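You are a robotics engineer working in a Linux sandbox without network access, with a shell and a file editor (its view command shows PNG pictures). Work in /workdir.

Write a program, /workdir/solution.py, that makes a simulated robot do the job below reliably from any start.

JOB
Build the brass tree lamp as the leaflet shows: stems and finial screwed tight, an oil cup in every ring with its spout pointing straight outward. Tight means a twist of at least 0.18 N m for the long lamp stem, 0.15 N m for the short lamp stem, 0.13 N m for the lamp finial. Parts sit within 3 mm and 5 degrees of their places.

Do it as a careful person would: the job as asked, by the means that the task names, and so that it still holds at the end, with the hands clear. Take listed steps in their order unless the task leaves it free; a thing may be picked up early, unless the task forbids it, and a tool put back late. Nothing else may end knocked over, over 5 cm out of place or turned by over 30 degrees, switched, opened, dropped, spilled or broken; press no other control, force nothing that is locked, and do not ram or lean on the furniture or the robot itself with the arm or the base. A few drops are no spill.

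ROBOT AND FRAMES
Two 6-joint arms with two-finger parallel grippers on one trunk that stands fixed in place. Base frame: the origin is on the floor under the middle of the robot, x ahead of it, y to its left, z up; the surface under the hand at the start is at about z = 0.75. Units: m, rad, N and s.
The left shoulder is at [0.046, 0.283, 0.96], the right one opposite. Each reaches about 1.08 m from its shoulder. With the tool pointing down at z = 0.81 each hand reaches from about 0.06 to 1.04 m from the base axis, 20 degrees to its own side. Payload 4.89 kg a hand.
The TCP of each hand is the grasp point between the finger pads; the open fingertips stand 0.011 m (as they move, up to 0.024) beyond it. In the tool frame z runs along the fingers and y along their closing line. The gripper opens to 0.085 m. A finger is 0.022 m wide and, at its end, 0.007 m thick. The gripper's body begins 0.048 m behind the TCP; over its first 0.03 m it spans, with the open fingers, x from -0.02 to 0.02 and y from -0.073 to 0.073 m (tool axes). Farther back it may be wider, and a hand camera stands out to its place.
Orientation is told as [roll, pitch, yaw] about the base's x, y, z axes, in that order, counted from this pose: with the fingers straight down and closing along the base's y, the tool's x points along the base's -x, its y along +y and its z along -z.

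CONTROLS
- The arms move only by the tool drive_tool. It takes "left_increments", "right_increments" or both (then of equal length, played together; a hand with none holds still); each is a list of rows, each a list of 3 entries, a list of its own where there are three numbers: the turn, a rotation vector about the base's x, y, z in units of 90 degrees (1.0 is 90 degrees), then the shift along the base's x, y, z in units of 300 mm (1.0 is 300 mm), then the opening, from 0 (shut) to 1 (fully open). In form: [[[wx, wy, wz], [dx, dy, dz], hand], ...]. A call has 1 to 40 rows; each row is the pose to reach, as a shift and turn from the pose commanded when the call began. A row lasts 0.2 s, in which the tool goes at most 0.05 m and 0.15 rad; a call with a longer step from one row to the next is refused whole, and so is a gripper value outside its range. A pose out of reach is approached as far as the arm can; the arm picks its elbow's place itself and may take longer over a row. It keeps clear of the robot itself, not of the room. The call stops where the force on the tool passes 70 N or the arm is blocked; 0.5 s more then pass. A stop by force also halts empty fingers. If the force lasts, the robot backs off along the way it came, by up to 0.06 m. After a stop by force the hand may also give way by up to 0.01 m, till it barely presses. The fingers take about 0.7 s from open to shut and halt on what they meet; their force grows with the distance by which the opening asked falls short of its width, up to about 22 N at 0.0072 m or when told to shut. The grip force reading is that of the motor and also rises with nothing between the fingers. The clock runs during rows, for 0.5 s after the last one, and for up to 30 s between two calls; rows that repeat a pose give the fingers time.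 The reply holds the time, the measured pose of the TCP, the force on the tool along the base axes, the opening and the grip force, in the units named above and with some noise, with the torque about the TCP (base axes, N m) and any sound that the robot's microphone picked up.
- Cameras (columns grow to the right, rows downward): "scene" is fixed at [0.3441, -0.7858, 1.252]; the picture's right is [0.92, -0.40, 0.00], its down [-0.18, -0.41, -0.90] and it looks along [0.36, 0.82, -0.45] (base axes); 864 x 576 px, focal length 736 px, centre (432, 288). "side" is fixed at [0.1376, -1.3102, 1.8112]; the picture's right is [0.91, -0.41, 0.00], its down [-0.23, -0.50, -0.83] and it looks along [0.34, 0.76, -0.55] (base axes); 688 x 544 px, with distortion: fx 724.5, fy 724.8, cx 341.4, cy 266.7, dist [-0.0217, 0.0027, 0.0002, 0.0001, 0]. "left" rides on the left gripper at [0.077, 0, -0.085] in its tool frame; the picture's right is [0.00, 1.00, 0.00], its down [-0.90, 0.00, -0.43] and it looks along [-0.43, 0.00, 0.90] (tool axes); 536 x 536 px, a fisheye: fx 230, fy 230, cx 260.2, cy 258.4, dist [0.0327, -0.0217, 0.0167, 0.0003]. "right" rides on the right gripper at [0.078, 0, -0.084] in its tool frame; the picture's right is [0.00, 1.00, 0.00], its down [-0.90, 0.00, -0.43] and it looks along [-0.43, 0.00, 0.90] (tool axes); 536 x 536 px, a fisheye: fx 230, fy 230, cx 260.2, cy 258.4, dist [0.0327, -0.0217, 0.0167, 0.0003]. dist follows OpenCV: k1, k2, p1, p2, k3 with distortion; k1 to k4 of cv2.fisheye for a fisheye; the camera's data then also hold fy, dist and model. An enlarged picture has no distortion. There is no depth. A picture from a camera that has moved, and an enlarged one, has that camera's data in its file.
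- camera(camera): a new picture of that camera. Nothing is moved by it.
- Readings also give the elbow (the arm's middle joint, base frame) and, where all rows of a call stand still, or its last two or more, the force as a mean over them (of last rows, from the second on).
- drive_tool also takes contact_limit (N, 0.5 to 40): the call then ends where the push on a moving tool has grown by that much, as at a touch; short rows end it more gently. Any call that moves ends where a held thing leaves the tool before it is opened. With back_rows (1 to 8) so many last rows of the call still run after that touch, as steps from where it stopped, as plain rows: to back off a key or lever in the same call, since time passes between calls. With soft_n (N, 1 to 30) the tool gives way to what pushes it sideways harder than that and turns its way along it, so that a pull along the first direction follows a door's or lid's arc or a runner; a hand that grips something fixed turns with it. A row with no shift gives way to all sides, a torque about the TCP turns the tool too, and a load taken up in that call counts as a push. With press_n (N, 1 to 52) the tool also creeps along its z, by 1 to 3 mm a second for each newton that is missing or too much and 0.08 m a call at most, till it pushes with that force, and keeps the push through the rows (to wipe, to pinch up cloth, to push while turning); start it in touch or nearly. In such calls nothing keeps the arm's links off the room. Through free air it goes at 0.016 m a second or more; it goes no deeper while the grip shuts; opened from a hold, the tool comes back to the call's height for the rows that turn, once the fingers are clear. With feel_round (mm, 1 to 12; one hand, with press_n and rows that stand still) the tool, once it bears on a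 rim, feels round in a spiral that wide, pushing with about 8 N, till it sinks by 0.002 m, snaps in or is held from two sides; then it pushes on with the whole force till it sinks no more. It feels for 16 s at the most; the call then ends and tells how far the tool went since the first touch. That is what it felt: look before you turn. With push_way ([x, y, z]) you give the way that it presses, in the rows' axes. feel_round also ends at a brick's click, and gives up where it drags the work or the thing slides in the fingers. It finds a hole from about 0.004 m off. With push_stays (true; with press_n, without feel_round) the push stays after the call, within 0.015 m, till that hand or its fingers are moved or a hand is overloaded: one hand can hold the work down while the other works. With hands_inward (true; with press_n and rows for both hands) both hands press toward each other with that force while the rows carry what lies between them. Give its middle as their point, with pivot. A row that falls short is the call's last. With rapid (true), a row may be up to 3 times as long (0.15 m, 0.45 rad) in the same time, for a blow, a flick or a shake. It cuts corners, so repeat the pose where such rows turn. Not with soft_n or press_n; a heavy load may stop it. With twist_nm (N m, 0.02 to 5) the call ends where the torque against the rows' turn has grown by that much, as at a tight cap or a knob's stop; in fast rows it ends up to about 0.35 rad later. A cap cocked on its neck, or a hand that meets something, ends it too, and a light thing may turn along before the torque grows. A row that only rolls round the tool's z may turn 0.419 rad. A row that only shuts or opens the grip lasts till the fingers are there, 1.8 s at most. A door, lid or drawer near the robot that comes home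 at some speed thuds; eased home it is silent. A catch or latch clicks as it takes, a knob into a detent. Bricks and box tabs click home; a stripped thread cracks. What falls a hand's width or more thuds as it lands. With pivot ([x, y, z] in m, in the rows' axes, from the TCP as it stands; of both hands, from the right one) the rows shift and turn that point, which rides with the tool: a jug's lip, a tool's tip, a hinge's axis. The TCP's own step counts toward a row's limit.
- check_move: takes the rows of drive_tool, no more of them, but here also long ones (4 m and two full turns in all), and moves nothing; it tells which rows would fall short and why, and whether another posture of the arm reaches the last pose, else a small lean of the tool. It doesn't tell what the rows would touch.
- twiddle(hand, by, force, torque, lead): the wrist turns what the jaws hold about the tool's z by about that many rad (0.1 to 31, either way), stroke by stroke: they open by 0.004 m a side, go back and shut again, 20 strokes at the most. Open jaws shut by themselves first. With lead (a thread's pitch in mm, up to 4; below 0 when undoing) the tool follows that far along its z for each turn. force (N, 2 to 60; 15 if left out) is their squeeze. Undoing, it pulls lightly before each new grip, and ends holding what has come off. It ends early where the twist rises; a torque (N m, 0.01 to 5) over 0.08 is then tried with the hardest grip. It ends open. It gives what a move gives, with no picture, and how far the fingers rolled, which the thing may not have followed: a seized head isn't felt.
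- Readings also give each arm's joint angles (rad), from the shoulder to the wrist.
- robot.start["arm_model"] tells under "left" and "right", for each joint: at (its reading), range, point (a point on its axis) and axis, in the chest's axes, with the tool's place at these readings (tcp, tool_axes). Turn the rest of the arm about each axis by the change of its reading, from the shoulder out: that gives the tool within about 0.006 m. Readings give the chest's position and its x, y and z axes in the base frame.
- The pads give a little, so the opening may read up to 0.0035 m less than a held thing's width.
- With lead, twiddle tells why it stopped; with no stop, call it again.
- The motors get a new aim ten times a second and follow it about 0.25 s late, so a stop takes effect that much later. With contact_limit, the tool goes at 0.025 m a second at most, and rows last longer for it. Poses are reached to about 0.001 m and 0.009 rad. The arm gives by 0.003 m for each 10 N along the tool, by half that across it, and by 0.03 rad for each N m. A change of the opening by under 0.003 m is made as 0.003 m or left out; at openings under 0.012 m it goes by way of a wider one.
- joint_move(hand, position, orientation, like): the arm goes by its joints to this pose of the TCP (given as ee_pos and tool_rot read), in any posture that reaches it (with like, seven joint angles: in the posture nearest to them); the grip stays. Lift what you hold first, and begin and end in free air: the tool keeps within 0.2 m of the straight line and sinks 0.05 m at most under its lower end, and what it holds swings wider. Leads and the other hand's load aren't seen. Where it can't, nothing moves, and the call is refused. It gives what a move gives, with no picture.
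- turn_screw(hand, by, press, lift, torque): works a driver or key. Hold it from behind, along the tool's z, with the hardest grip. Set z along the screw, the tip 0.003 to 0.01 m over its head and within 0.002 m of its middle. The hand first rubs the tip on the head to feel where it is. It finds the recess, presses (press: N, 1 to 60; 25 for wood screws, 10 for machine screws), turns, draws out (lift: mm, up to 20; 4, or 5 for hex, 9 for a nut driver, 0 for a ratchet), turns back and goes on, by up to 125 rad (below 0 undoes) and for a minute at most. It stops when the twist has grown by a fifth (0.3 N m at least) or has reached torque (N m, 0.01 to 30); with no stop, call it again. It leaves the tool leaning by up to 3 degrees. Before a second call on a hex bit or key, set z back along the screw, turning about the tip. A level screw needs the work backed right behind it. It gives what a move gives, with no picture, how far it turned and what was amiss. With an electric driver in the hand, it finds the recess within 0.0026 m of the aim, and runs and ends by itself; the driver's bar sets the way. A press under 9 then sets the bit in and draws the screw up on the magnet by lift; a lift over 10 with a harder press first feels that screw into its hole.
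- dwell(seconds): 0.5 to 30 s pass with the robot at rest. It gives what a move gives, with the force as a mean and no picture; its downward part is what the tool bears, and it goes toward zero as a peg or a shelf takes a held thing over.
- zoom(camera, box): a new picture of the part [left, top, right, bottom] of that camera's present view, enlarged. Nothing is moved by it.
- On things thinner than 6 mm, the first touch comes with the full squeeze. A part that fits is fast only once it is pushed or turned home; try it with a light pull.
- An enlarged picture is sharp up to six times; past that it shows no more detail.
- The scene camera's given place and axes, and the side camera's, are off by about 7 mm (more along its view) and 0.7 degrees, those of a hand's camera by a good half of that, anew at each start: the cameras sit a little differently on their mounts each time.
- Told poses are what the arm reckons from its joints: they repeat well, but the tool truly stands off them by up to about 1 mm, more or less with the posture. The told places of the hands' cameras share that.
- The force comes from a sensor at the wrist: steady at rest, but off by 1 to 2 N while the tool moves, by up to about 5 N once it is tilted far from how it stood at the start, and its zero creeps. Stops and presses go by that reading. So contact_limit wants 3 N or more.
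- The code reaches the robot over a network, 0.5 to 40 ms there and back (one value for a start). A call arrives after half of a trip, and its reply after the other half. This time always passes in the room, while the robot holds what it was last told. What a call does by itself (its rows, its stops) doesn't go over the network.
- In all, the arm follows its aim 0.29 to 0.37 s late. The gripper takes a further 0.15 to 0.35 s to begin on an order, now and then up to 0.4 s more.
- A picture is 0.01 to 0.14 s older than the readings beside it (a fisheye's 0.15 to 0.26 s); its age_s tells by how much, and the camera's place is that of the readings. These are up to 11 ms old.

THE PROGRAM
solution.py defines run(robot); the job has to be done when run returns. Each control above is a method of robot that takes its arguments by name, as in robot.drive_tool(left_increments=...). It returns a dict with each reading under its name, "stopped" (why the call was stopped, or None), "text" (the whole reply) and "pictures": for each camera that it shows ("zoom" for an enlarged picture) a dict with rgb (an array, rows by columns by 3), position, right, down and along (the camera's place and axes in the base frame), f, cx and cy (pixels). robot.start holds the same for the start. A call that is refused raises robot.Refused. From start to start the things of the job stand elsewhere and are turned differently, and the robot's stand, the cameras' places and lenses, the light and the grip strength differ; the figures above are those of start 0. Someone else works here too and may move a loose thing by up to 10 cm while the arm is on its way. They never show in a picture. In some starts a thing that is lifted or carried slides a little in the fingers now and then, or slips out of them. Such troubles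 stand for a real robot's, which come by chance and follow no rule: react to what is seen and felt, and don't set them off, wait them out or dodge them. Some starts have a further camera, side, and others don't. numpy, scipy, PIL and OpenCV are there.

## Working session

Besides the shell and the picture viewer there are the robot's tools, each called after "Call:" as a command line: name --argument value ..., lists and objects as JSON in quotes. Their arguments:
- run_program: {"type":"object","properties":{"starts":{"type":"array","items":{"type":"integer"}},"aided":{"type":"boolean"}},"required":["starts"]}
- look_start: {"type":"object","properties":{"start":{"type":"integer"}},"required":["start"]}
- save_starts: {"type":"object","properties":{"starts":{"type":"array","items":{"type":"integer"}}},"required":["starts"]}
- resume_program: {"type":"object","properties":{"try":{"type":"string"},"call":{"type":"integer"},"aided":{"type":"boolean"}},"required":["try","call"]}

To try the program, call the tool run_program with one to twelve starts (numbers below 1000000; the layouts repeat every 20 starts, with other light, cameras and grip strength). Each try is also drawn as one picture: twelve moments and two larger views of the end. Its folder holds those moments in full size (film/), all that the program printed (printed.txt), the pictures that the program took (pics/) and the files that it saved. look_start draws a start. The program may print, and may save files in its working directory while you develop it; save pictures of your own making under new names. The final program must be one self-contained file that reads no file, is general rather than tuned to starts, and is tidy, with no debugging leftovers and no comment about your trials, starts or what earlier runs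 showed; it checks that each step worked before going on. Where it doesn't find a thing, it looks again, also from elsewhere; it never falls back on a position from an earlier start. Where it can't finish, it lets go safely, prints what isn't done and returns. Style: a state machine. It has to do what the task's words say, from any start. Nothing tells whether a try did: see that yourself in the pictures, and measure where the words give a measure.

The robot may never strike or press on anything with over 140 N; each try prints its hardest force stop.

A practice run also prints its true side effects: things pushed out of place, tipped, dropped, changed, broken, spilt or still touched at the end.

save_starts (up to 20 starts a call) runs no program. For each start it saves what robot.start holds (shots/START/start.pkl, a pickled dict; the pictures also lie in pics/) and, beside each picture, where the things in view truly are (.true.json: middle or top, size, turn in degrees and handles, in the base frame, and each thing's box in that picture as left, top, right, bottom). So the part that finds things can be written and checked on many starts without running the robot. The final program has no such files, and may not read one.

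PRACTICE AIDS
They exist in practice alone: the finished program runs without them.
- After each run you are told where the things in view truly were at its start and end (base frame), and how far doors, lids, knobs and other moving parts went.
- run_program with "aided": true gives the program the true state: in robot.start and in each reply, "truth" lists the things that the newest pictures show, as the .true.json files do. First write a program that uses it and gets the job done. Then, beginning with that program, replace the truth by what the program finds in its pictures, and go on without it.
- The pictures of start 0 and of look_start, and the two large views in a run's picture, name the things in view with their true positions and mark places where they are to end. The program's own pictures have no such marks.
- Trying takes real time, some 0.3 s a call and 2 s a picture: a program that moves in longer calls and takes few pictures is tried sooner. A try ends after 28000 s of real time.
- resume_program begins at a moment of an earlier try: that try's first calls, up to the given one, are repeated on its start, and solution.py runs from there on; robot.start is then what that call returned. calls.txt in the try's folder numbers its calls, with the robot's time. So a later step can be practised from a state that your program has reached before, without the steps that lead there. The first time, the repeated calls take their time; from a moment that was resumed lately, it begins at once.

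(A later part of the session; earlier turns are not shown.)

```bash
cd /workdir; ls -R runs/003_start0; cat runs/003_start0/calls.txt; python3 -c "
from PIL import Image
import glob
fs=sorted(glob.glob('runs/003_start0/pics/*zoom*.png'))
print(fs)
M=Image.new('RGB',(864*2,576*3))
for i,f in enumerate(fs[1:7]):
    M.paste(Image.open(f),((i%2)*864,(i//2)*576))
M.save('v/a.png')
Image.open(fs[0]).save('v/b.png')
"
```

```text
runs/003_start0:
calls.txt
film
film.png
pics
printed.txt
solution.py

runs/003_start0/film:
00_0s.png
01_0s.png
02_0s.png
03_0s.png
04_0s.png
05_0s.png
06_1s.png
07_1s.png
08_1s.png
09_1s.png
10_1s.png
11_1s.png

runs/003_start0/pics:
000_left.json
000_left.png
000_right.json
000_right.png
000_scene.json
000_scene.png
000_side.json
000_side.png
001_zoom.json
001_zoom.png
002_zoom.json
002_zoom.png
003_zoom.json
003_zoom.png
004_zoom.json
004_zoom.png
005_zoom.json
005_zoom.png
006_zoom.json
006_zoom.png
007_zoom.json
007_zoom.png
1 0.1 s zoom
2 0.1 s zoom
3 0.1 s zoom
4 0.1 s zoom
5 0.2 s zoom
6 0.2 s zoom
7 0.2 s zoom
8 1.1 s drive_tool
['runs/003_start0/pics/001_zoom.png', 'runs/003_start0/pics/002_zoom.png', 'runs/003_start0/pics/003_zoom.png', 'runs/003_start0/pics/004_zoom.png', 'runs/003_start0/pics/005_zoom.png', 'runs/003_start0/pics/006_zoom.png', 'runs/003_start0/pics/007_zoom.png']
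```

View /workdir/v/a.png

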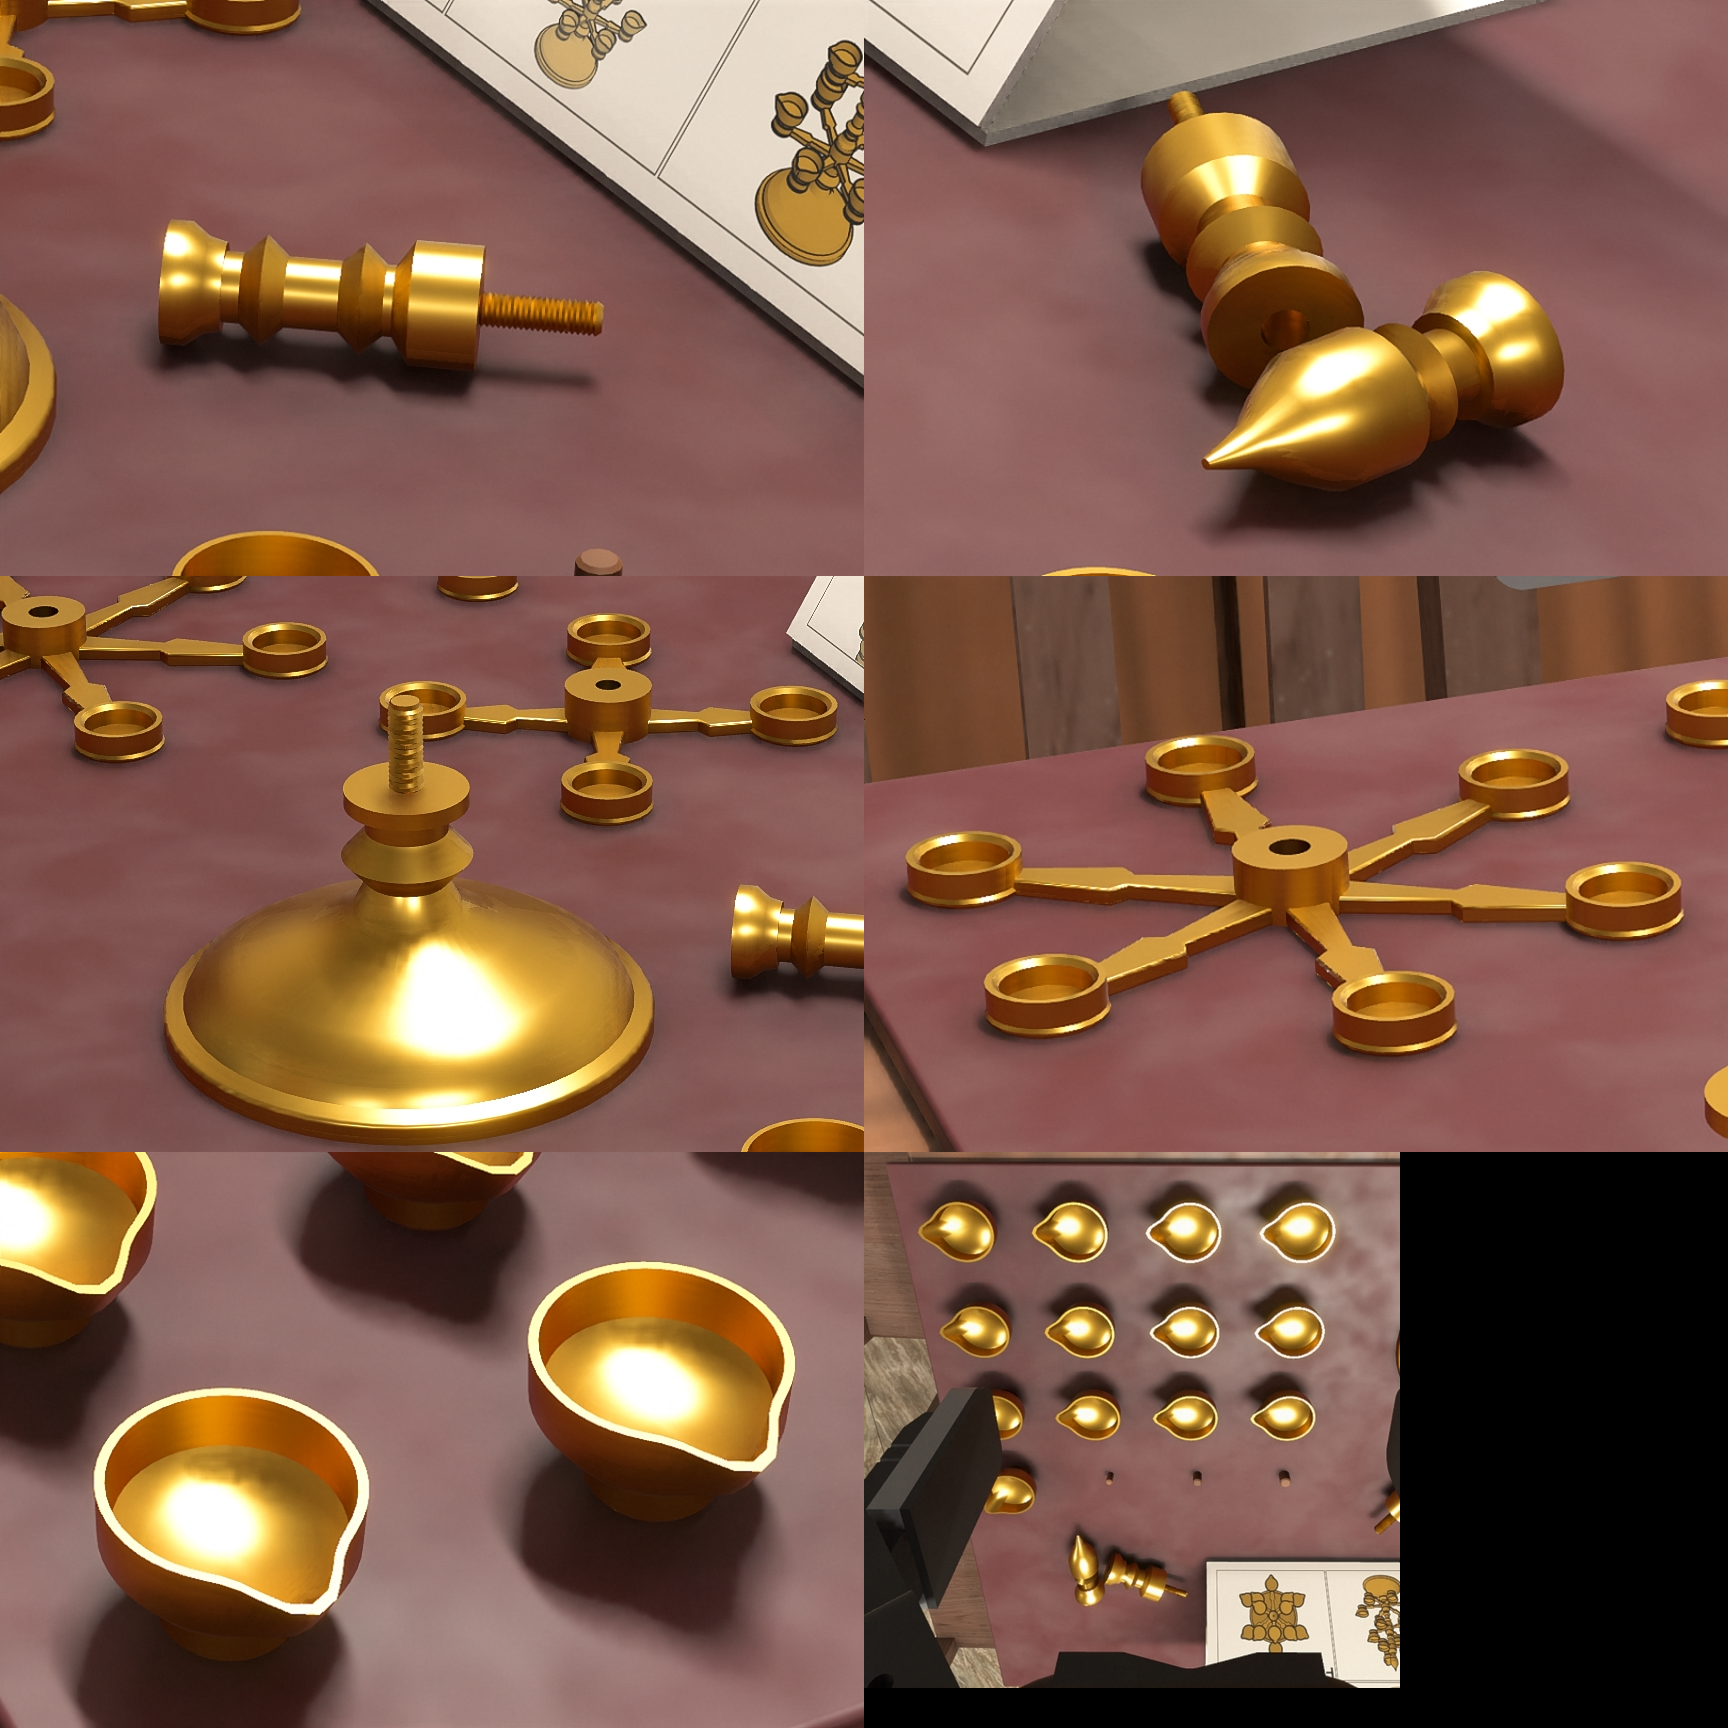

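View /workdir/v/b.png

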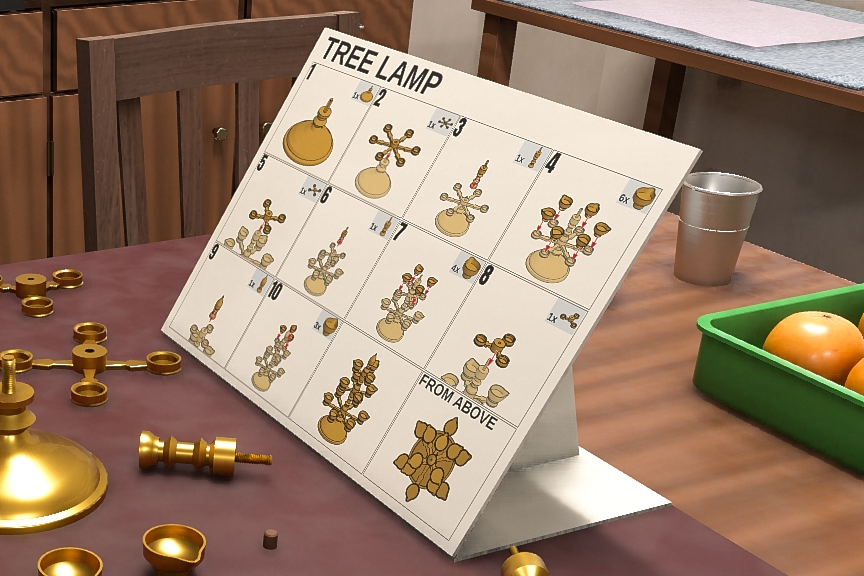

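```bash
cd /workdir; cat > solution.py <<'EOF'
import numpy as np
def run(robot):
    def z(cam, box):
        r=robot.zoom(camera=cam, box=box)
    for (x,y) in [(210,160),(350,150),(225,230),(365,220),(240,295),(380,270)]:
        z('scene',[x,y,x+144,y+96])
EOF
```

```text
(no output)
```

Call:
run_program --starts '[1]'

```text
start 1: the program ran to its end; ended at 0 s after 6 calls; force stops 0; side effects: none; picture: runs/004_start1/film.png
truly, at the start (base frame, m): lamp foot middle [0.67, 0.05, 0.81], turned -90.0 degrees; oil cup middle [0.575, -0.109, 0.772], turned -90.0 degrees; oil cup middle [0.575, -0.184, 0.772], turned -90.0 degrees; oil cup middle [0.575, -0.259, 0.772], turned -90.0 degrees; large lamp tier middle [0.65, 0.355, 0.767], turned 0.0 degrees; oil cup middle [0.649, -0.109, 0.772], turned -90.0 degrees; oil cup middle [0.649, -0.184, 0.772], turned -90.0 degrees; medium lamp tier middle [0.81, 0.215, 0.767], turned -70.0 degrees; oil cup middle [0.575, -0.334, 0.772], turned -90.0 degrees; oil cup middle [0.649, -0.259, 0.772], turned -90.0 degrees; oil cup middle [0.649, -0.334, 0.772], turned -90.0 degrees; oil cup middle [0.723, -0.109, 0.772], turned -90.0 degrees; small lamp tier middle [0.841, 0.398, 0.767], turned -75.0 degrees; oil cup middle [0.723, -0.184, 0.772], turned -90.0 degrees; oil cup middle [0.723, -0.259, 0.772], turned -90.0 degrees; oil cup middle [0.723, -0.334, 0.772], turned -90.0 degrees
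truly, at the end (base frame, m): lamp foot middle [0.67, 0.05, 0.81], turned -90.0 degrees; oil cup middle [0.575, -0.109, 0.772], turned -90.0 degrees; oil cup middle [0.575, -0.184, 0.772], turned -90.0 degrees; oil cup middle [0.575, -0.259, 0.772], turned -90.0 degrees; large lamp tier middle [0.65, 0.355, 0.767], turned 0.0 degrees; oil cup middle [0.649, -0.109, 0.772], turned -90.0 degrees; oil cup middle [0.649, -0.184, 0.772], turned -90.0 degrees; medium lamp tier middle [0.81, 0.215, 0.767], turned -70.0 degrees; oil cup middle [0.575, -0.334, 0.772], turned -90.0 degrees; oil cup middle [0.649, -0.259, 0.772], turned -90.0 degrees; oil cup middle [0.649, -0.334, 0.772], turned -90.0 degrees; oil cup middle [0.723, -0.109, 0.772], turned -90.0 degrees; small lamp tier middle [0.841, 0.398, 0.767], turned -75.0 degrees; oil cup middle [0.723, -0.184, 0.772], turned -90.0 degrees; oil cup middle [0.723, -0.259, 0.772], turned -90.0 degrees; oil cup middle [0.723, -0.334, 0.772], turned -90.0 degrees
```

```bash
cd /workdir; cat > mont.py <<'EOF'
import sys,glob
from PIL import Image, ImageDraw
def mont(fs,out,cols=3,size=None,label=True):
    ims=[Image.open(f).convert('RGB') for f in fs]
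    if size: ims=[i.resize((size,int(size*i.size[1]/i.size[0])),Image.LANCZOS) for i in ims]
    w=max(i.size[0] for i in ims);h=max(i.size[1] for i in ims)
    rows=(len(ims)+cols-1)//cols
    M=Image.new('RGB',(w*cols,h*rows))
    for k,i in enumerate(ims):
        if label: ImageDraw.Draw(i).text((3,3),fs[k].split('/')[-1][:-4],fill=(0,255,0))
        M.paste(i,((k%cols)*w,(k//cols)*h))
    M.save(out)
if __name__=='__main__':
    mont(sys.argv[4:],sys.argv[1],int(sys.argv[2]),int(sys.argv[3]) or None)
EOF
python3 mont.py v/a.png 2 0 runs/004_start1/pics/*zoom.png
```

```text
(no output)
```

View /workdir/v/a.png

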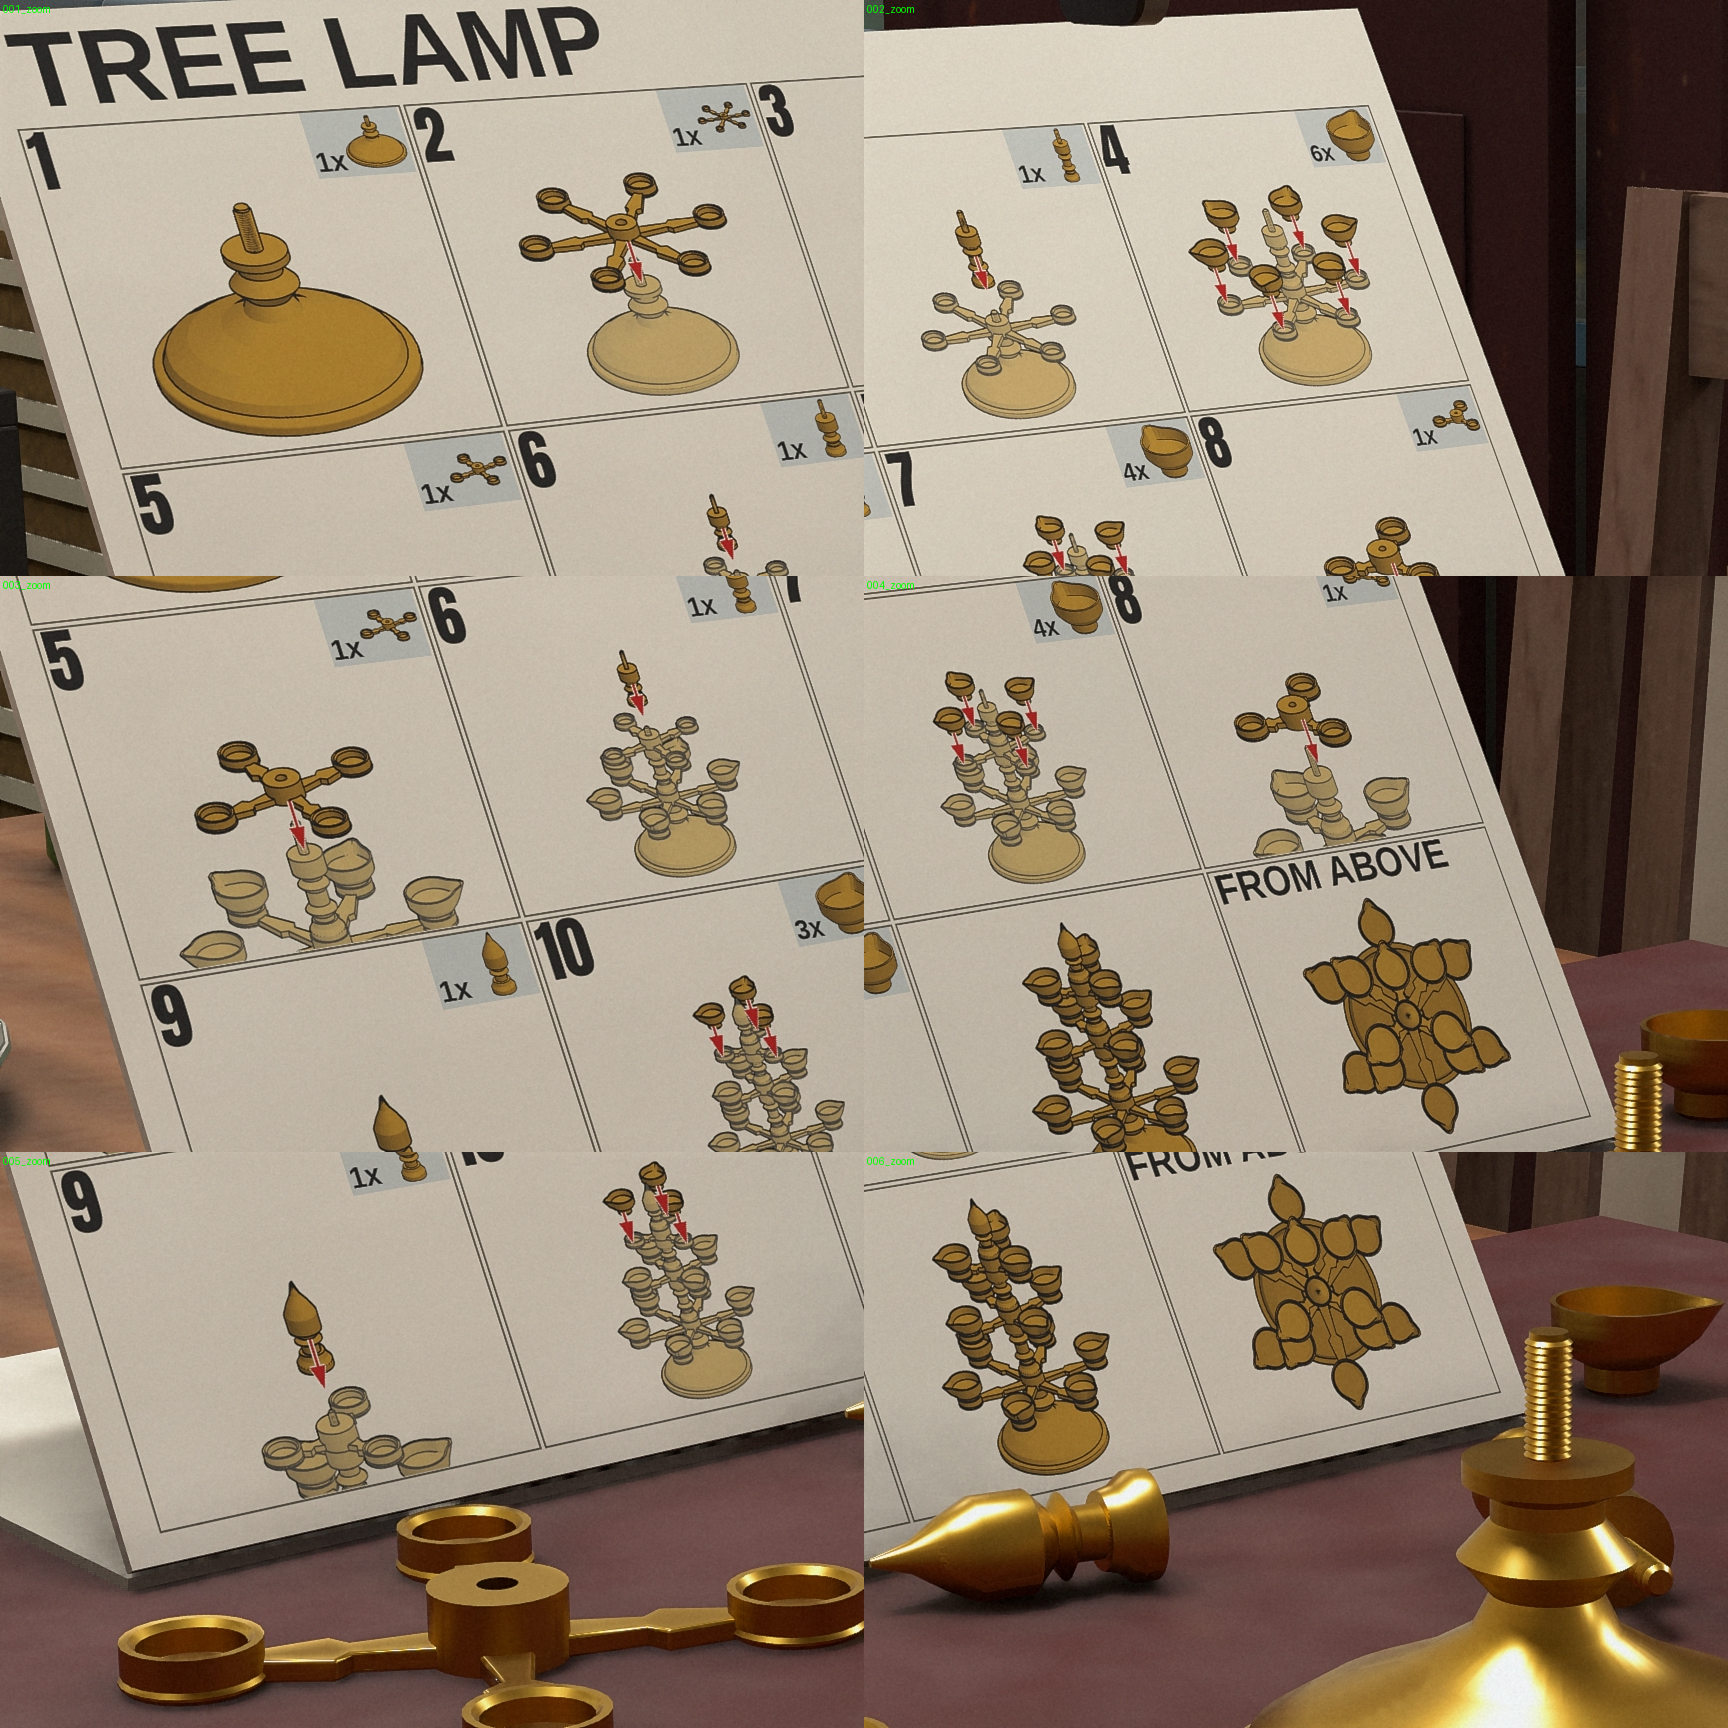

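```bash
mkdir -p /workdir/src /workdir/exp; cd /workdir; python3 - <<'EOF'
import pickle,numpy as np
from scipy.spatial.transform import Rotation as Rot
R0=np.diag([-1.,1,-1])
for i in range(0,20,3):
    s=pickle.load(open(f'shots/{i}/start.pkl','rb'))
    for h in ['left','right']:
        p=s['pictures'][h]
        m=s['arm_model'][h]
        R=np.array(m['tool_axes']).T
        R2=Rot.from_euler('xyz',s[h+'_tool_rot']).as_matrix()@R0
        t=np.array(m['tcp'])+s['chest position']
        print(i,h,(R.T@(p['position']-t)).round(4),(R.T@p['along']).round(4),(R.T@p['right']).round(4),np.abs(R-R2).max().round(4),np.abs(R.T-R2).max().round(4),p['cx'],p['cy'],p['dist'], np.round(m['point'][0],3))
EOF
cat > exp/base0.py <<'EOF'
import math, pickle, time
import numpy as np, cv2
from scipy.spatial.transform import Rotation as Rot
R0=np.diag([-1.,1,-1])
def rz(a): return Rot.from_rotvec([0,0,a]).as_matrix()
def ry(a): return Rot.from_rotvec([0,a,0]).as_matrix()
def rx(a): return Rot.from_rotvec([a,0,0]).as_matrix()
CAM=np.array([0.0775,0,-0.0845])
def fish(pic,P):
    d=np.asarray(P)-pic['position']
    x,y,z=d@pic['right'],d@pic['down'],d@pic['along']
    r=np.hypot(x,y)+1e-12; th=np.arctan2(r,z); k=pic['dist']
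    t=th*(1+k[0]*th**2+k[1]*th**4+k[2]*th**6+k[3]*th**8)
    return np.stack([pic['cx']+pic['f']*t*x/r,pic['cy']+pic['f']*t*y/r],-1)
class H:
    def __init__(s,robot,name):
        s.r=robot;s.n=name;s.last=robot.start;s.open=1.0
        pic=robot.start['pictures'][name]; s.pic=dict(pic)
        R=s.R
        s.mp=R.T@(pic['position']-s.p); s.mR=R.T@np.stack([pic['right'],pic['down'],pic['along']],1)
        s.log=[]
    @property
    def p(s): return np.array(s.last[s.n+'_ee_pos'])
    @property
    def R(s): return Rot.from_euler('xyz',s.last[s.n+'_tool_rot']).as_matrix()@R0
    def go(s,p,R,op=None,via=None,step=0.04,**kw):
        if op is not None: s.open=op
        d=np.asarray(p)-s.p; w=Rot.from_matrix(R@s.R.T).as_rotvec()
        n=int(max(np.linalg.norm(d)/step,np.linalg.norm(w)/0.14))+1
        rows=[[list(w*k/n/(np.pi/2)),list(d*k/n/0.3),s.open] for k in range(1,n+1)]
        rows+=[rows[-1]]*2
        s.last=s.r.drive_tool(**{s.n+'_increments':rows},**kw)
        if s.last['stopped']: print('stopped',s.last['stopped'])
        return s.last
    def shot(s,c,rad,tag=''):
        pic=dict(s.pic); pic['position']=s.p+s.R@s.mp; M=s.R@s.mR
        pic['right'],pic['down'],pic['along']=M.T
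        uv=fish(pic,np.asarray(c)); d=np.linalg.norm(np.asarray(c)-pic['position'])
        h=230*math.asin(min(rad/d,.9))
        box=[int(max(0,uv[0]-h)),int(max(0,uv[1]-h)),int(min(535,uv[0]+h)),int(min(535,uv[1]+h))]
        r=s.r.zoom(camera=s.n,box=box); z=r['pictures']['zoom']
        s.log.append(dict(tag=tag,pic=z,p=s.p,R=s.R,box=box,q=s.last[s.n+'_joint angles']))
        return z
    def view(s,c,dist,yaw,off=0.3,tilt=0.0,rad=0.1,tag=''):
        R=rz(yaw)@ry(-tilt)@R0
        a=off+tilt
        cam=np.asarray(c)+dist*(rz(yaw)@np.array([-math.sin(a),0,math.cos(a)]))
        s.go(cam-R@CAM,R)
        return s.shot(c,rad,tag)
EOF
cat exp/base0.py > solution.py; cat >> solution.py <<'EOF'
def run(robot):
    t0=time.time()
    L=H(robot,'left');Rr=H(robot,'right')
    c=[0.65,0.355,0.767]
    for yaw,d,off,tilt in [(0,.26,0,0),(1.5,.26,.3,0),(2.6,.22,.3,0),(1.3,.35,.1,0),(0,.25,.3,.4),(0,.27,.3,-.4),(-1.3,.24,.4,0),(-2.5,.26,.2,0),(-1.3,.24,.3,.4)]:
        L.view(c,d,yaw,off,tilt,0.12,'large')
    L.view(c,.16,0,.5,0,0.03,'hub')
    L.view([0.65,0.355+.09,0.767],.16,0,.5,0,0.03,'ring')
    L.view([0.65,0.355+.09,0.767],.16,0,.0,0,0.03,'ring')
    for c,n in [([0.81,0.215,0.767],'medium'),([0.841,0.398,0.767],'small')]:
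        L.view(c,.2,0,0,0,0.085,n)
        L.view(c,.2,-0.8,0.6,0,0.085,n)
    L.go([0.55,0.3,1.05],R0)
    L.view([.67,.05,.81],.28,-1.2,.5,.6,0.09,'foot')
    L.shot([.67,.05,.84],.035,'stud')
    L.view([.67,.05,.81],.25,-1.2,.0,.0,0.09,'foot')
    L.view([.67,.05,.81],.25,0,.5,.0,0.09,'foot')
    L.go([0.55,0.35,1.05],R0)
    print(time.time()-t0, L.last['t'])
    c=[0.649,-0.184,0.78]
    for yaw,d,off,tilt in [(0,.26,0,0),(1.5,.26,.3,0),(2.6,.22,.3,0),(1.3,.35,.1,0),(0,.25,.3,.4),(0,.27,.3,-.4),(-1.3,.24,.4,0),(-2.5,.26,.2,0),(-1.3,.24,.3,.4)]:
        Rr.view(c,d,yaw,off,tilt,0.13,'cups')
    Rr.view(c,.16,0,0,0,0.035,'cup')
    Rr.view([0.575,-0.184,0.772],.2,0,0.7,0.55,0.035,'cup')
    Rr.go([0.6,-0.2,1.0],R0)
    Rr.view([.80,.01,.772],.22,0,0,0,0.06,'long')
    Rr.view([.89,-.23,.772],.22,0,0,0,0.08,'short')
    Rr.go([0.6,-0.2,1.0],R0)
    print(time.time()-t0, Rr.last['t'])
    pickle.dump(dict(left=L.log,right=Rr.log),open('log.pkl','wb'))
EOF
```

```text
0 left [ 0.0777 -0.0004 -0.0845] [-4.299e-01 -4.000e-04  9.028e-01] [-0.e+00  1.e+00  5.e-04] 0.0006 0.0006 260.2 258.4 [ 0.0327 -0.0217  0.0167  0.0003] [0.06 0.42 0.  ]
0 right [ 0.077  -0.0009 -0.084 ] [-4.300e-01 -2.000e-04  9.029e-01] [3.e-04 1.e+00 4.e-04] 0.0006 0.0041 260.2 258.4 [ 0.0327 -0.0217  0.0167  0.0003] [ 0.06 -0.42  0.  ]
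3 left [ 0.0764 -0.     -0.0846] [-0.4313 -0.0023  0.9022] [-0.0013  1.      0.0019] 0.0007 0.0007 260.2 258.4 [ 0.0327 -0.0217  0.0167  0.0003] [0.06 0.42 0.  ]
3 right [ 0.0768  0.0008 -0.0845] [-0.4313 -0.0022  0.9022] [-0.001  1.     0.002] 0.0004 0.0004 260.2 258.4 [ 0.0327 -0.0217  0.0167  0.0003] [ 0.06 -0.42  0.  ]
6 left [ 0.0771  0.0008 -0.0845] [-0.4314  0.0011  0.9022] [ 4.e-04  1.e+00 -1.e-03] 0.0007 0.0007 260.2 258.4 [ 0.0327 -0.0217  0.0167  0.0003] [0.06 0.42 0.  ]
6 right [ 0.0779 -0.0005 -0.0846] [-0.4315  0.001   0.9021] [ 4.e-04  1.e+00 -9.e-04] 0.0007 0.0037 260.2 258.4 [ 0.0327 -0.0217  0.0167  0.0003] [ 0.06 -0.42  0.  ]
9 left [ 0.0763 -0.0002 -0.0843] [-4.303e-01 -6.000e-04  9.027e-01] [-1.e-04  1.e+00  6.e-04] 0.0008 0.0008 260.2 258.4 [ 0.0327 -0.0217  0.0167  0.0003] [0.06 0.42 0.  ]
9 right [ 0.0769  0.0009 -0.0844] [-4.301e-01 -8.000e-04  9.028e-01] [-3.e-04  1.e+00  8.e-04] 0.0006 0.0006 260.2 258.4 [ 0.0327 -0.0217  0.0167  0.0003] [ 0.06 -0.42  0.  ]
12 left [ 0.077   0.0004 -0.0848] [-0.4303  0.0014  0.9027] [-5.0e-04  1.0e+00 -1.7e-03] 0.0009 0.0031 260.2 258.4 [ 0.0327 -0.0217  0.0167  0.0003] [0.06 0.42 0.  ]
12 right [ 0.0776 -0.0003 -0.0848] [-0.4304  0.0012  0.9027] [-6.0e-04  1.0e+00 -1.7e-03] 0.0002 0.0002 260.2 258.4 [ 0.0327 -0.0217  0.0167  0.0003] [ 0.06 -0.42  0.  ]
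15 left [ 0.0762 -0.0005 -0.0845] [-4.286e-01  7.000e-04  9.035e-01] [ 6.e-04  1.e+00 -5.e-04] 0.0006 0.0006 260.2 258.4 [ 0.0327 -0.0217  0.0167  0.0003] [0.06 0.42 0.  ]
15 right [ 0.0763  0.001  -0.0844] [-4.287e-01  7.000e-04  9.035e-01] [ 5.e-04  1.e+00 -5.e-04] 0.0002 0.0002 260.2 258.4 [ 0.0327 -0.0217  0.0167  0.0003] [ 0.06 -0.42  0.  ]
18 left [ 0.0769 -0.0009 -0.0845] [-4.320e-01 -6.000e-04  9.019e-01] [3.e-04 1.e+00 8.e-04] 0.0007 0.0007 260.2 258.4 [ 0.0327 -0.0217  0.0167  0.0003] [0.06 0.42 0.  ]
18 right [ 0.0758  0.0002 -0.0845] [-4.321e-01 -6.000e-04  9.019e-01] [1.e-04 1.e+00 7.e-04] 0.0011 0.0032 260.2 258.4 [ 0.0327 -0.0217  0.0167  0.0003] [ 0.06 -0.42  0.  ]
```

Call:
run_program --starts '[0]'

```text
start 0: the program ran to its end; ended at 96 s after 69 calls; force stops 0; side effects: none; picture: runs/005_start0/film.png
truly, at the start (base frame, m): lamp foot middle [0.67, 0.05, 0.81], turned -90.0 degrees; oil cup middle [0.575, -0.109, 0.772], turned -90.0 degrees; oil cup middle [0.575, -0.184, 0.772], turned -90.0 degrees; oil cup middle [0.575, -0.259, 0.772], turned -90.0 degrees; large lamp tier middle [0.65, 0.355, 0.767], turned 0.0 degrees; oil cup middle [0.649, -0.109, 0.772], turned -90.0 degrees; oil cup middle [0.649, -0.184, 0.772], turned -90.0 degrees; medium lamp tier middle [0.81, 0.215, 0.767], turned -70.0 degrees; oil cup middle [0.575, -0.334, 0.772], turned -90.0 degrees; oil cup middle [0.649, -0.259, 0.772], turned -90.0 degrees; oil cup middle [0.649, -0.334, 0.772], turned -90.0 degrees; oil cup middle [0.723, -0.109, 0.772], turned -90.0 degrees; small lamp tier middle [0.841, 0.398, 0.767], turned -75.0 degrees; oil cup middle [0.723, -0.184, 0.772], turned -90.0 degrees; oil cup middle [0.723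, -0.259, 0.772], turned -90.0 degrees; oil cup middle [0.723, -0.334, 0.772], turned -90.0 degrees
truly, at the end (base frame, m): lamp foot middle [0.67, 0.05, 0.81], turned -90.0 degrees; oil cup middle [0.575, -0.109, 0.772], turned -90.0 degrees; oil cup middle [0.575, -0.184, 0.772], turned -90.0 degrees; oil cup middle [0.575, -0.259, 0.772], turned -90.0 degrees; large lamp tier middle [0.65, 0.355, 0.767], turned 0.0 degrees; oil cup middle [0.649, -0.109, 0.772], turned -90.0 degrees; oil cup middle [0.649, -0.184, 0.772], turned -90.0 degrees; medium lamp tier middle [0.81, 0.215, 0.767], turned -70.0 degrees; oil cup middle [0.575, -0.334, 0.772], turned -90.0 degrees; oil cup middle [0.649, -0.259, 0.772], turned -90.0 degrees; oil cup middle [0.649, -0.334, 0.772], turned -90.0 degrees; oil cup middle [0.723, -0.109, 0.772], turned -90.0 degrees; small lamp tier middle [0.841, 0.398, 0.767], turned -75.0 degrees; oil cup middle [0.723, -0.184, 0.772], turned -90.0 degrees; oil cup middle [0.723, -0.259, 0.772], turned -90.0 degrees; oil cup middle [0.723, -0.334, 0.772], turned -90.0 degrees
32.135013580322266 55.8
55.437002658843994 96.3
```

```bash
cd /workdir; ls runs/005_start0; python3 - <<'EOF'
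import pickle,numpy as np
L=pickle.load(open('runs/005_start0/log.pkl','rb'))
for h in L:
    for e in L[h][:12]:
        p=e['pic'];R=e['R']
        print(h,e['tag'],(R.T@(p['position']-e['p'])).round(4),(R.T@p['along']).round(4),(R.T@p['right']).round(4),p['f'],p['cx'],p['cy'],e['box'],e['q'][6])
EOF
python3 mont.py v/a.png 4 0 $(ls runs/005_start0/pics/*zoom.png | sed -n '1p;5p;10,13p;15p;17,20p;21p')
```

```text
calls.txt
film
film.png
log.pkl
pics
printed.txt
solution.py
left large [ 0.0774 -0.0003 -0.0845] [-4.293e-01 -7.000e-04  9.032e-01] [1.e-04 1.e+00 8.e-04] 360.3 267.0 521.5 [150, 44, 371, 266] -0.105
left large [ 0.0773  0.0005 -0.0846] [-4.291e-01  9.000e-04  9.032e-01] [-6.0e-04  1.0e+00 -1.2e-03] 449.5 268.3 361.3 [150, 114, 370, 334] 1.382
left large [ 0.0765  0.0007 -0.0845] [-4.296e-01  3.000e-04  9.031e-01] [6.e-04 1.e+00 0.e+00] 337.6 269.7 348.8 [127, 92, 392, 358] 2.464
left large [ 0.0777  0.0002 -0.0843] [-4.304e-01 -2.000e-04  9.027e-01] [5.e-04 1.e+00 5.e-04] 619.4 270.5 531.3 [179, 99, 340, 260] 1.114
left large [ 0.0772 -0.0005 -0.0844] [-4.297e-01 -2.000e-04  9.030e-01] [-3.e-04  1.e+00  1.e-04] 419.2 267.0 358.1 [145, 109, 376, 339] -0.143
left large [ 0.0775 -0.0004 -0.0841] [-0.4293  0.      0.9032] [-5.e-04  1.e+00 -3.e-04] 474.7 268.4 361.0 [154, 119, 366, 331] -0.082
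left large [ 0.0764 -0.0006 -0.0845] [-4.312e-01  7.000e-04  9.022e-01] [ 1.1000e-03  1.0001e+00 -3.0000e-04] 417.1 265.7 295.7 [141, 128, 381, 368] -1.45
left large [ 0.0761  0.     -0.0841] [-4.310e-01 -1.000e-04  9.023e-01] [1.100e-03 9.999e-01 6.000e-04] 423.3 269.9 415.6 [149, 92, 370, 312] -2.588
left large [ 0.0765 -0.0007 -0.0843] [-4.313e-01 -3.000e-04  9.021e-01] [-3.e-04  1.e+00  2.e-04] 394.1 267.1 352.0 [140, 105, 381, 346] -1.689
left hub [ 0.0774 -0.0003 -0.0843] [-4.302e-01 -1.000e-04  9.027e-01] [-6.e-04  1.e+00 -1.e-04] 1374.7 272.3 191.9 [216, 227, 303, 314] -0.122
left ring [ 0.0775 -0.0004 -0.0846] [-4.305e-01 -1.000e-04  9.026e-01] [6.e-04 1.e+00 3.e-04] 1382.4 263.0 185.5 [218, 228, 304, 315] -0.267
left ring [ 0.0773 -0.0003 -0.0845] [-0.4301 -0.0012  0.9027] [-4.0e-04  1.0e+00  1.2e-03] 1127.3 271.8 833.1 [216, 112, 303, 199] -0.241
right cups [ 0.0769 -0.0005 -0.0841] [-4.301e-01 -6.000e-04  9.029e-01] [1.e-04 1.e+00 8.e-04] 306.7 265.6 505.9 [140, 33, 382, 275] 0.148
right cups [ 0.0784 -0.0009 -0.0841] [-4.288e-01 -7.000e-04  9.034e-01] [2.000e-04 9.999e-01 8.000e-04] 392.1 264.3 357.1 [141, 103, 382, 344] -1.328
right cups [ 0.0787  0.0003 -0.0843] [-4.294e-01  5.000e-04  9.032e-01] [ 7.e-04  1.e+00 -2.e-04] 284.9 265.7 345.1 [115, 79, 407, 371] -2.421
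right cups [ 0.0784 -0.0009 -0.0842] [-4.299e-01  8.000e-04  9.029e-01] [ 2.e-04  1.e+00 -9.e-04] 551.7 267.0 517.6 [173, 90, 348, 265] -1.072
right cups [ 0.0772 -0.0007 -0.0838] [-4.299e-01  5.000e-04  9.028e-01] [ 2.e-04  1.e+00 -4.e-04] 367.1 268.4 350.9 [134, 99, 386, 351] 0.206
right cups [ 0.0771 -0.0006 -0.0842] [-4.301e-01 -6.000e-04  9.028e-01] [-1.7e-03  1.0e+00 -3.0e-04] 414.8 265.6 359.4 [145, 107, 377, 340] 0.12
right cups [ 0.0769  0.0006 -0.0838] [-0.4306 -0.001   0.9025] [-5.0000e-04  1.0001e+00  9.0000e-04] 359.2 267.1 294.1 [128, 116, 393, 380] 1.494
right cups [ 0.0781  0.0011 -0.0842] [-4.309e-01  3.000e-04  9.025e-01] [-2.e-04  1.e+00 -6.e-04] 363.6 265.7 412.4 [140, 78, 382, 321] 2.653
right cups [ 0.0773  0.0007 -0.0837] [-0.4312 -0.0016  0.9023] [-6.0e-04  1.0e+00  1.5e-03] 341.9 267.0 350.1 [129, 93, 392, 356] 1.703
right cup [ 0.077  -0.0004 -0.0842] [-0.4303 -0.0012  0.9027] [-1.e-03  1.e+00  8.e-04] 939.1 263.8 761.6 [210, 102, 312, 204] 0.15
right cup [ 0.0769 -0.0009 -0.084 ] [-0.4299  0.0012  0.9028] [ 1.1e-03  1.0e+00 -8.0e-04] 1401.9 265.9 -108.0 [220, 276, 301, 357] 0.258
right long [ 0.077  -0.0006 -0.0842] [-4.296e-01 -1.000e-04  9.031e-01] [-2.e-04  1.e+00  0.e+00] 800.8 207.5 624.8 [212, 109, 336, 233] 0.33
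```

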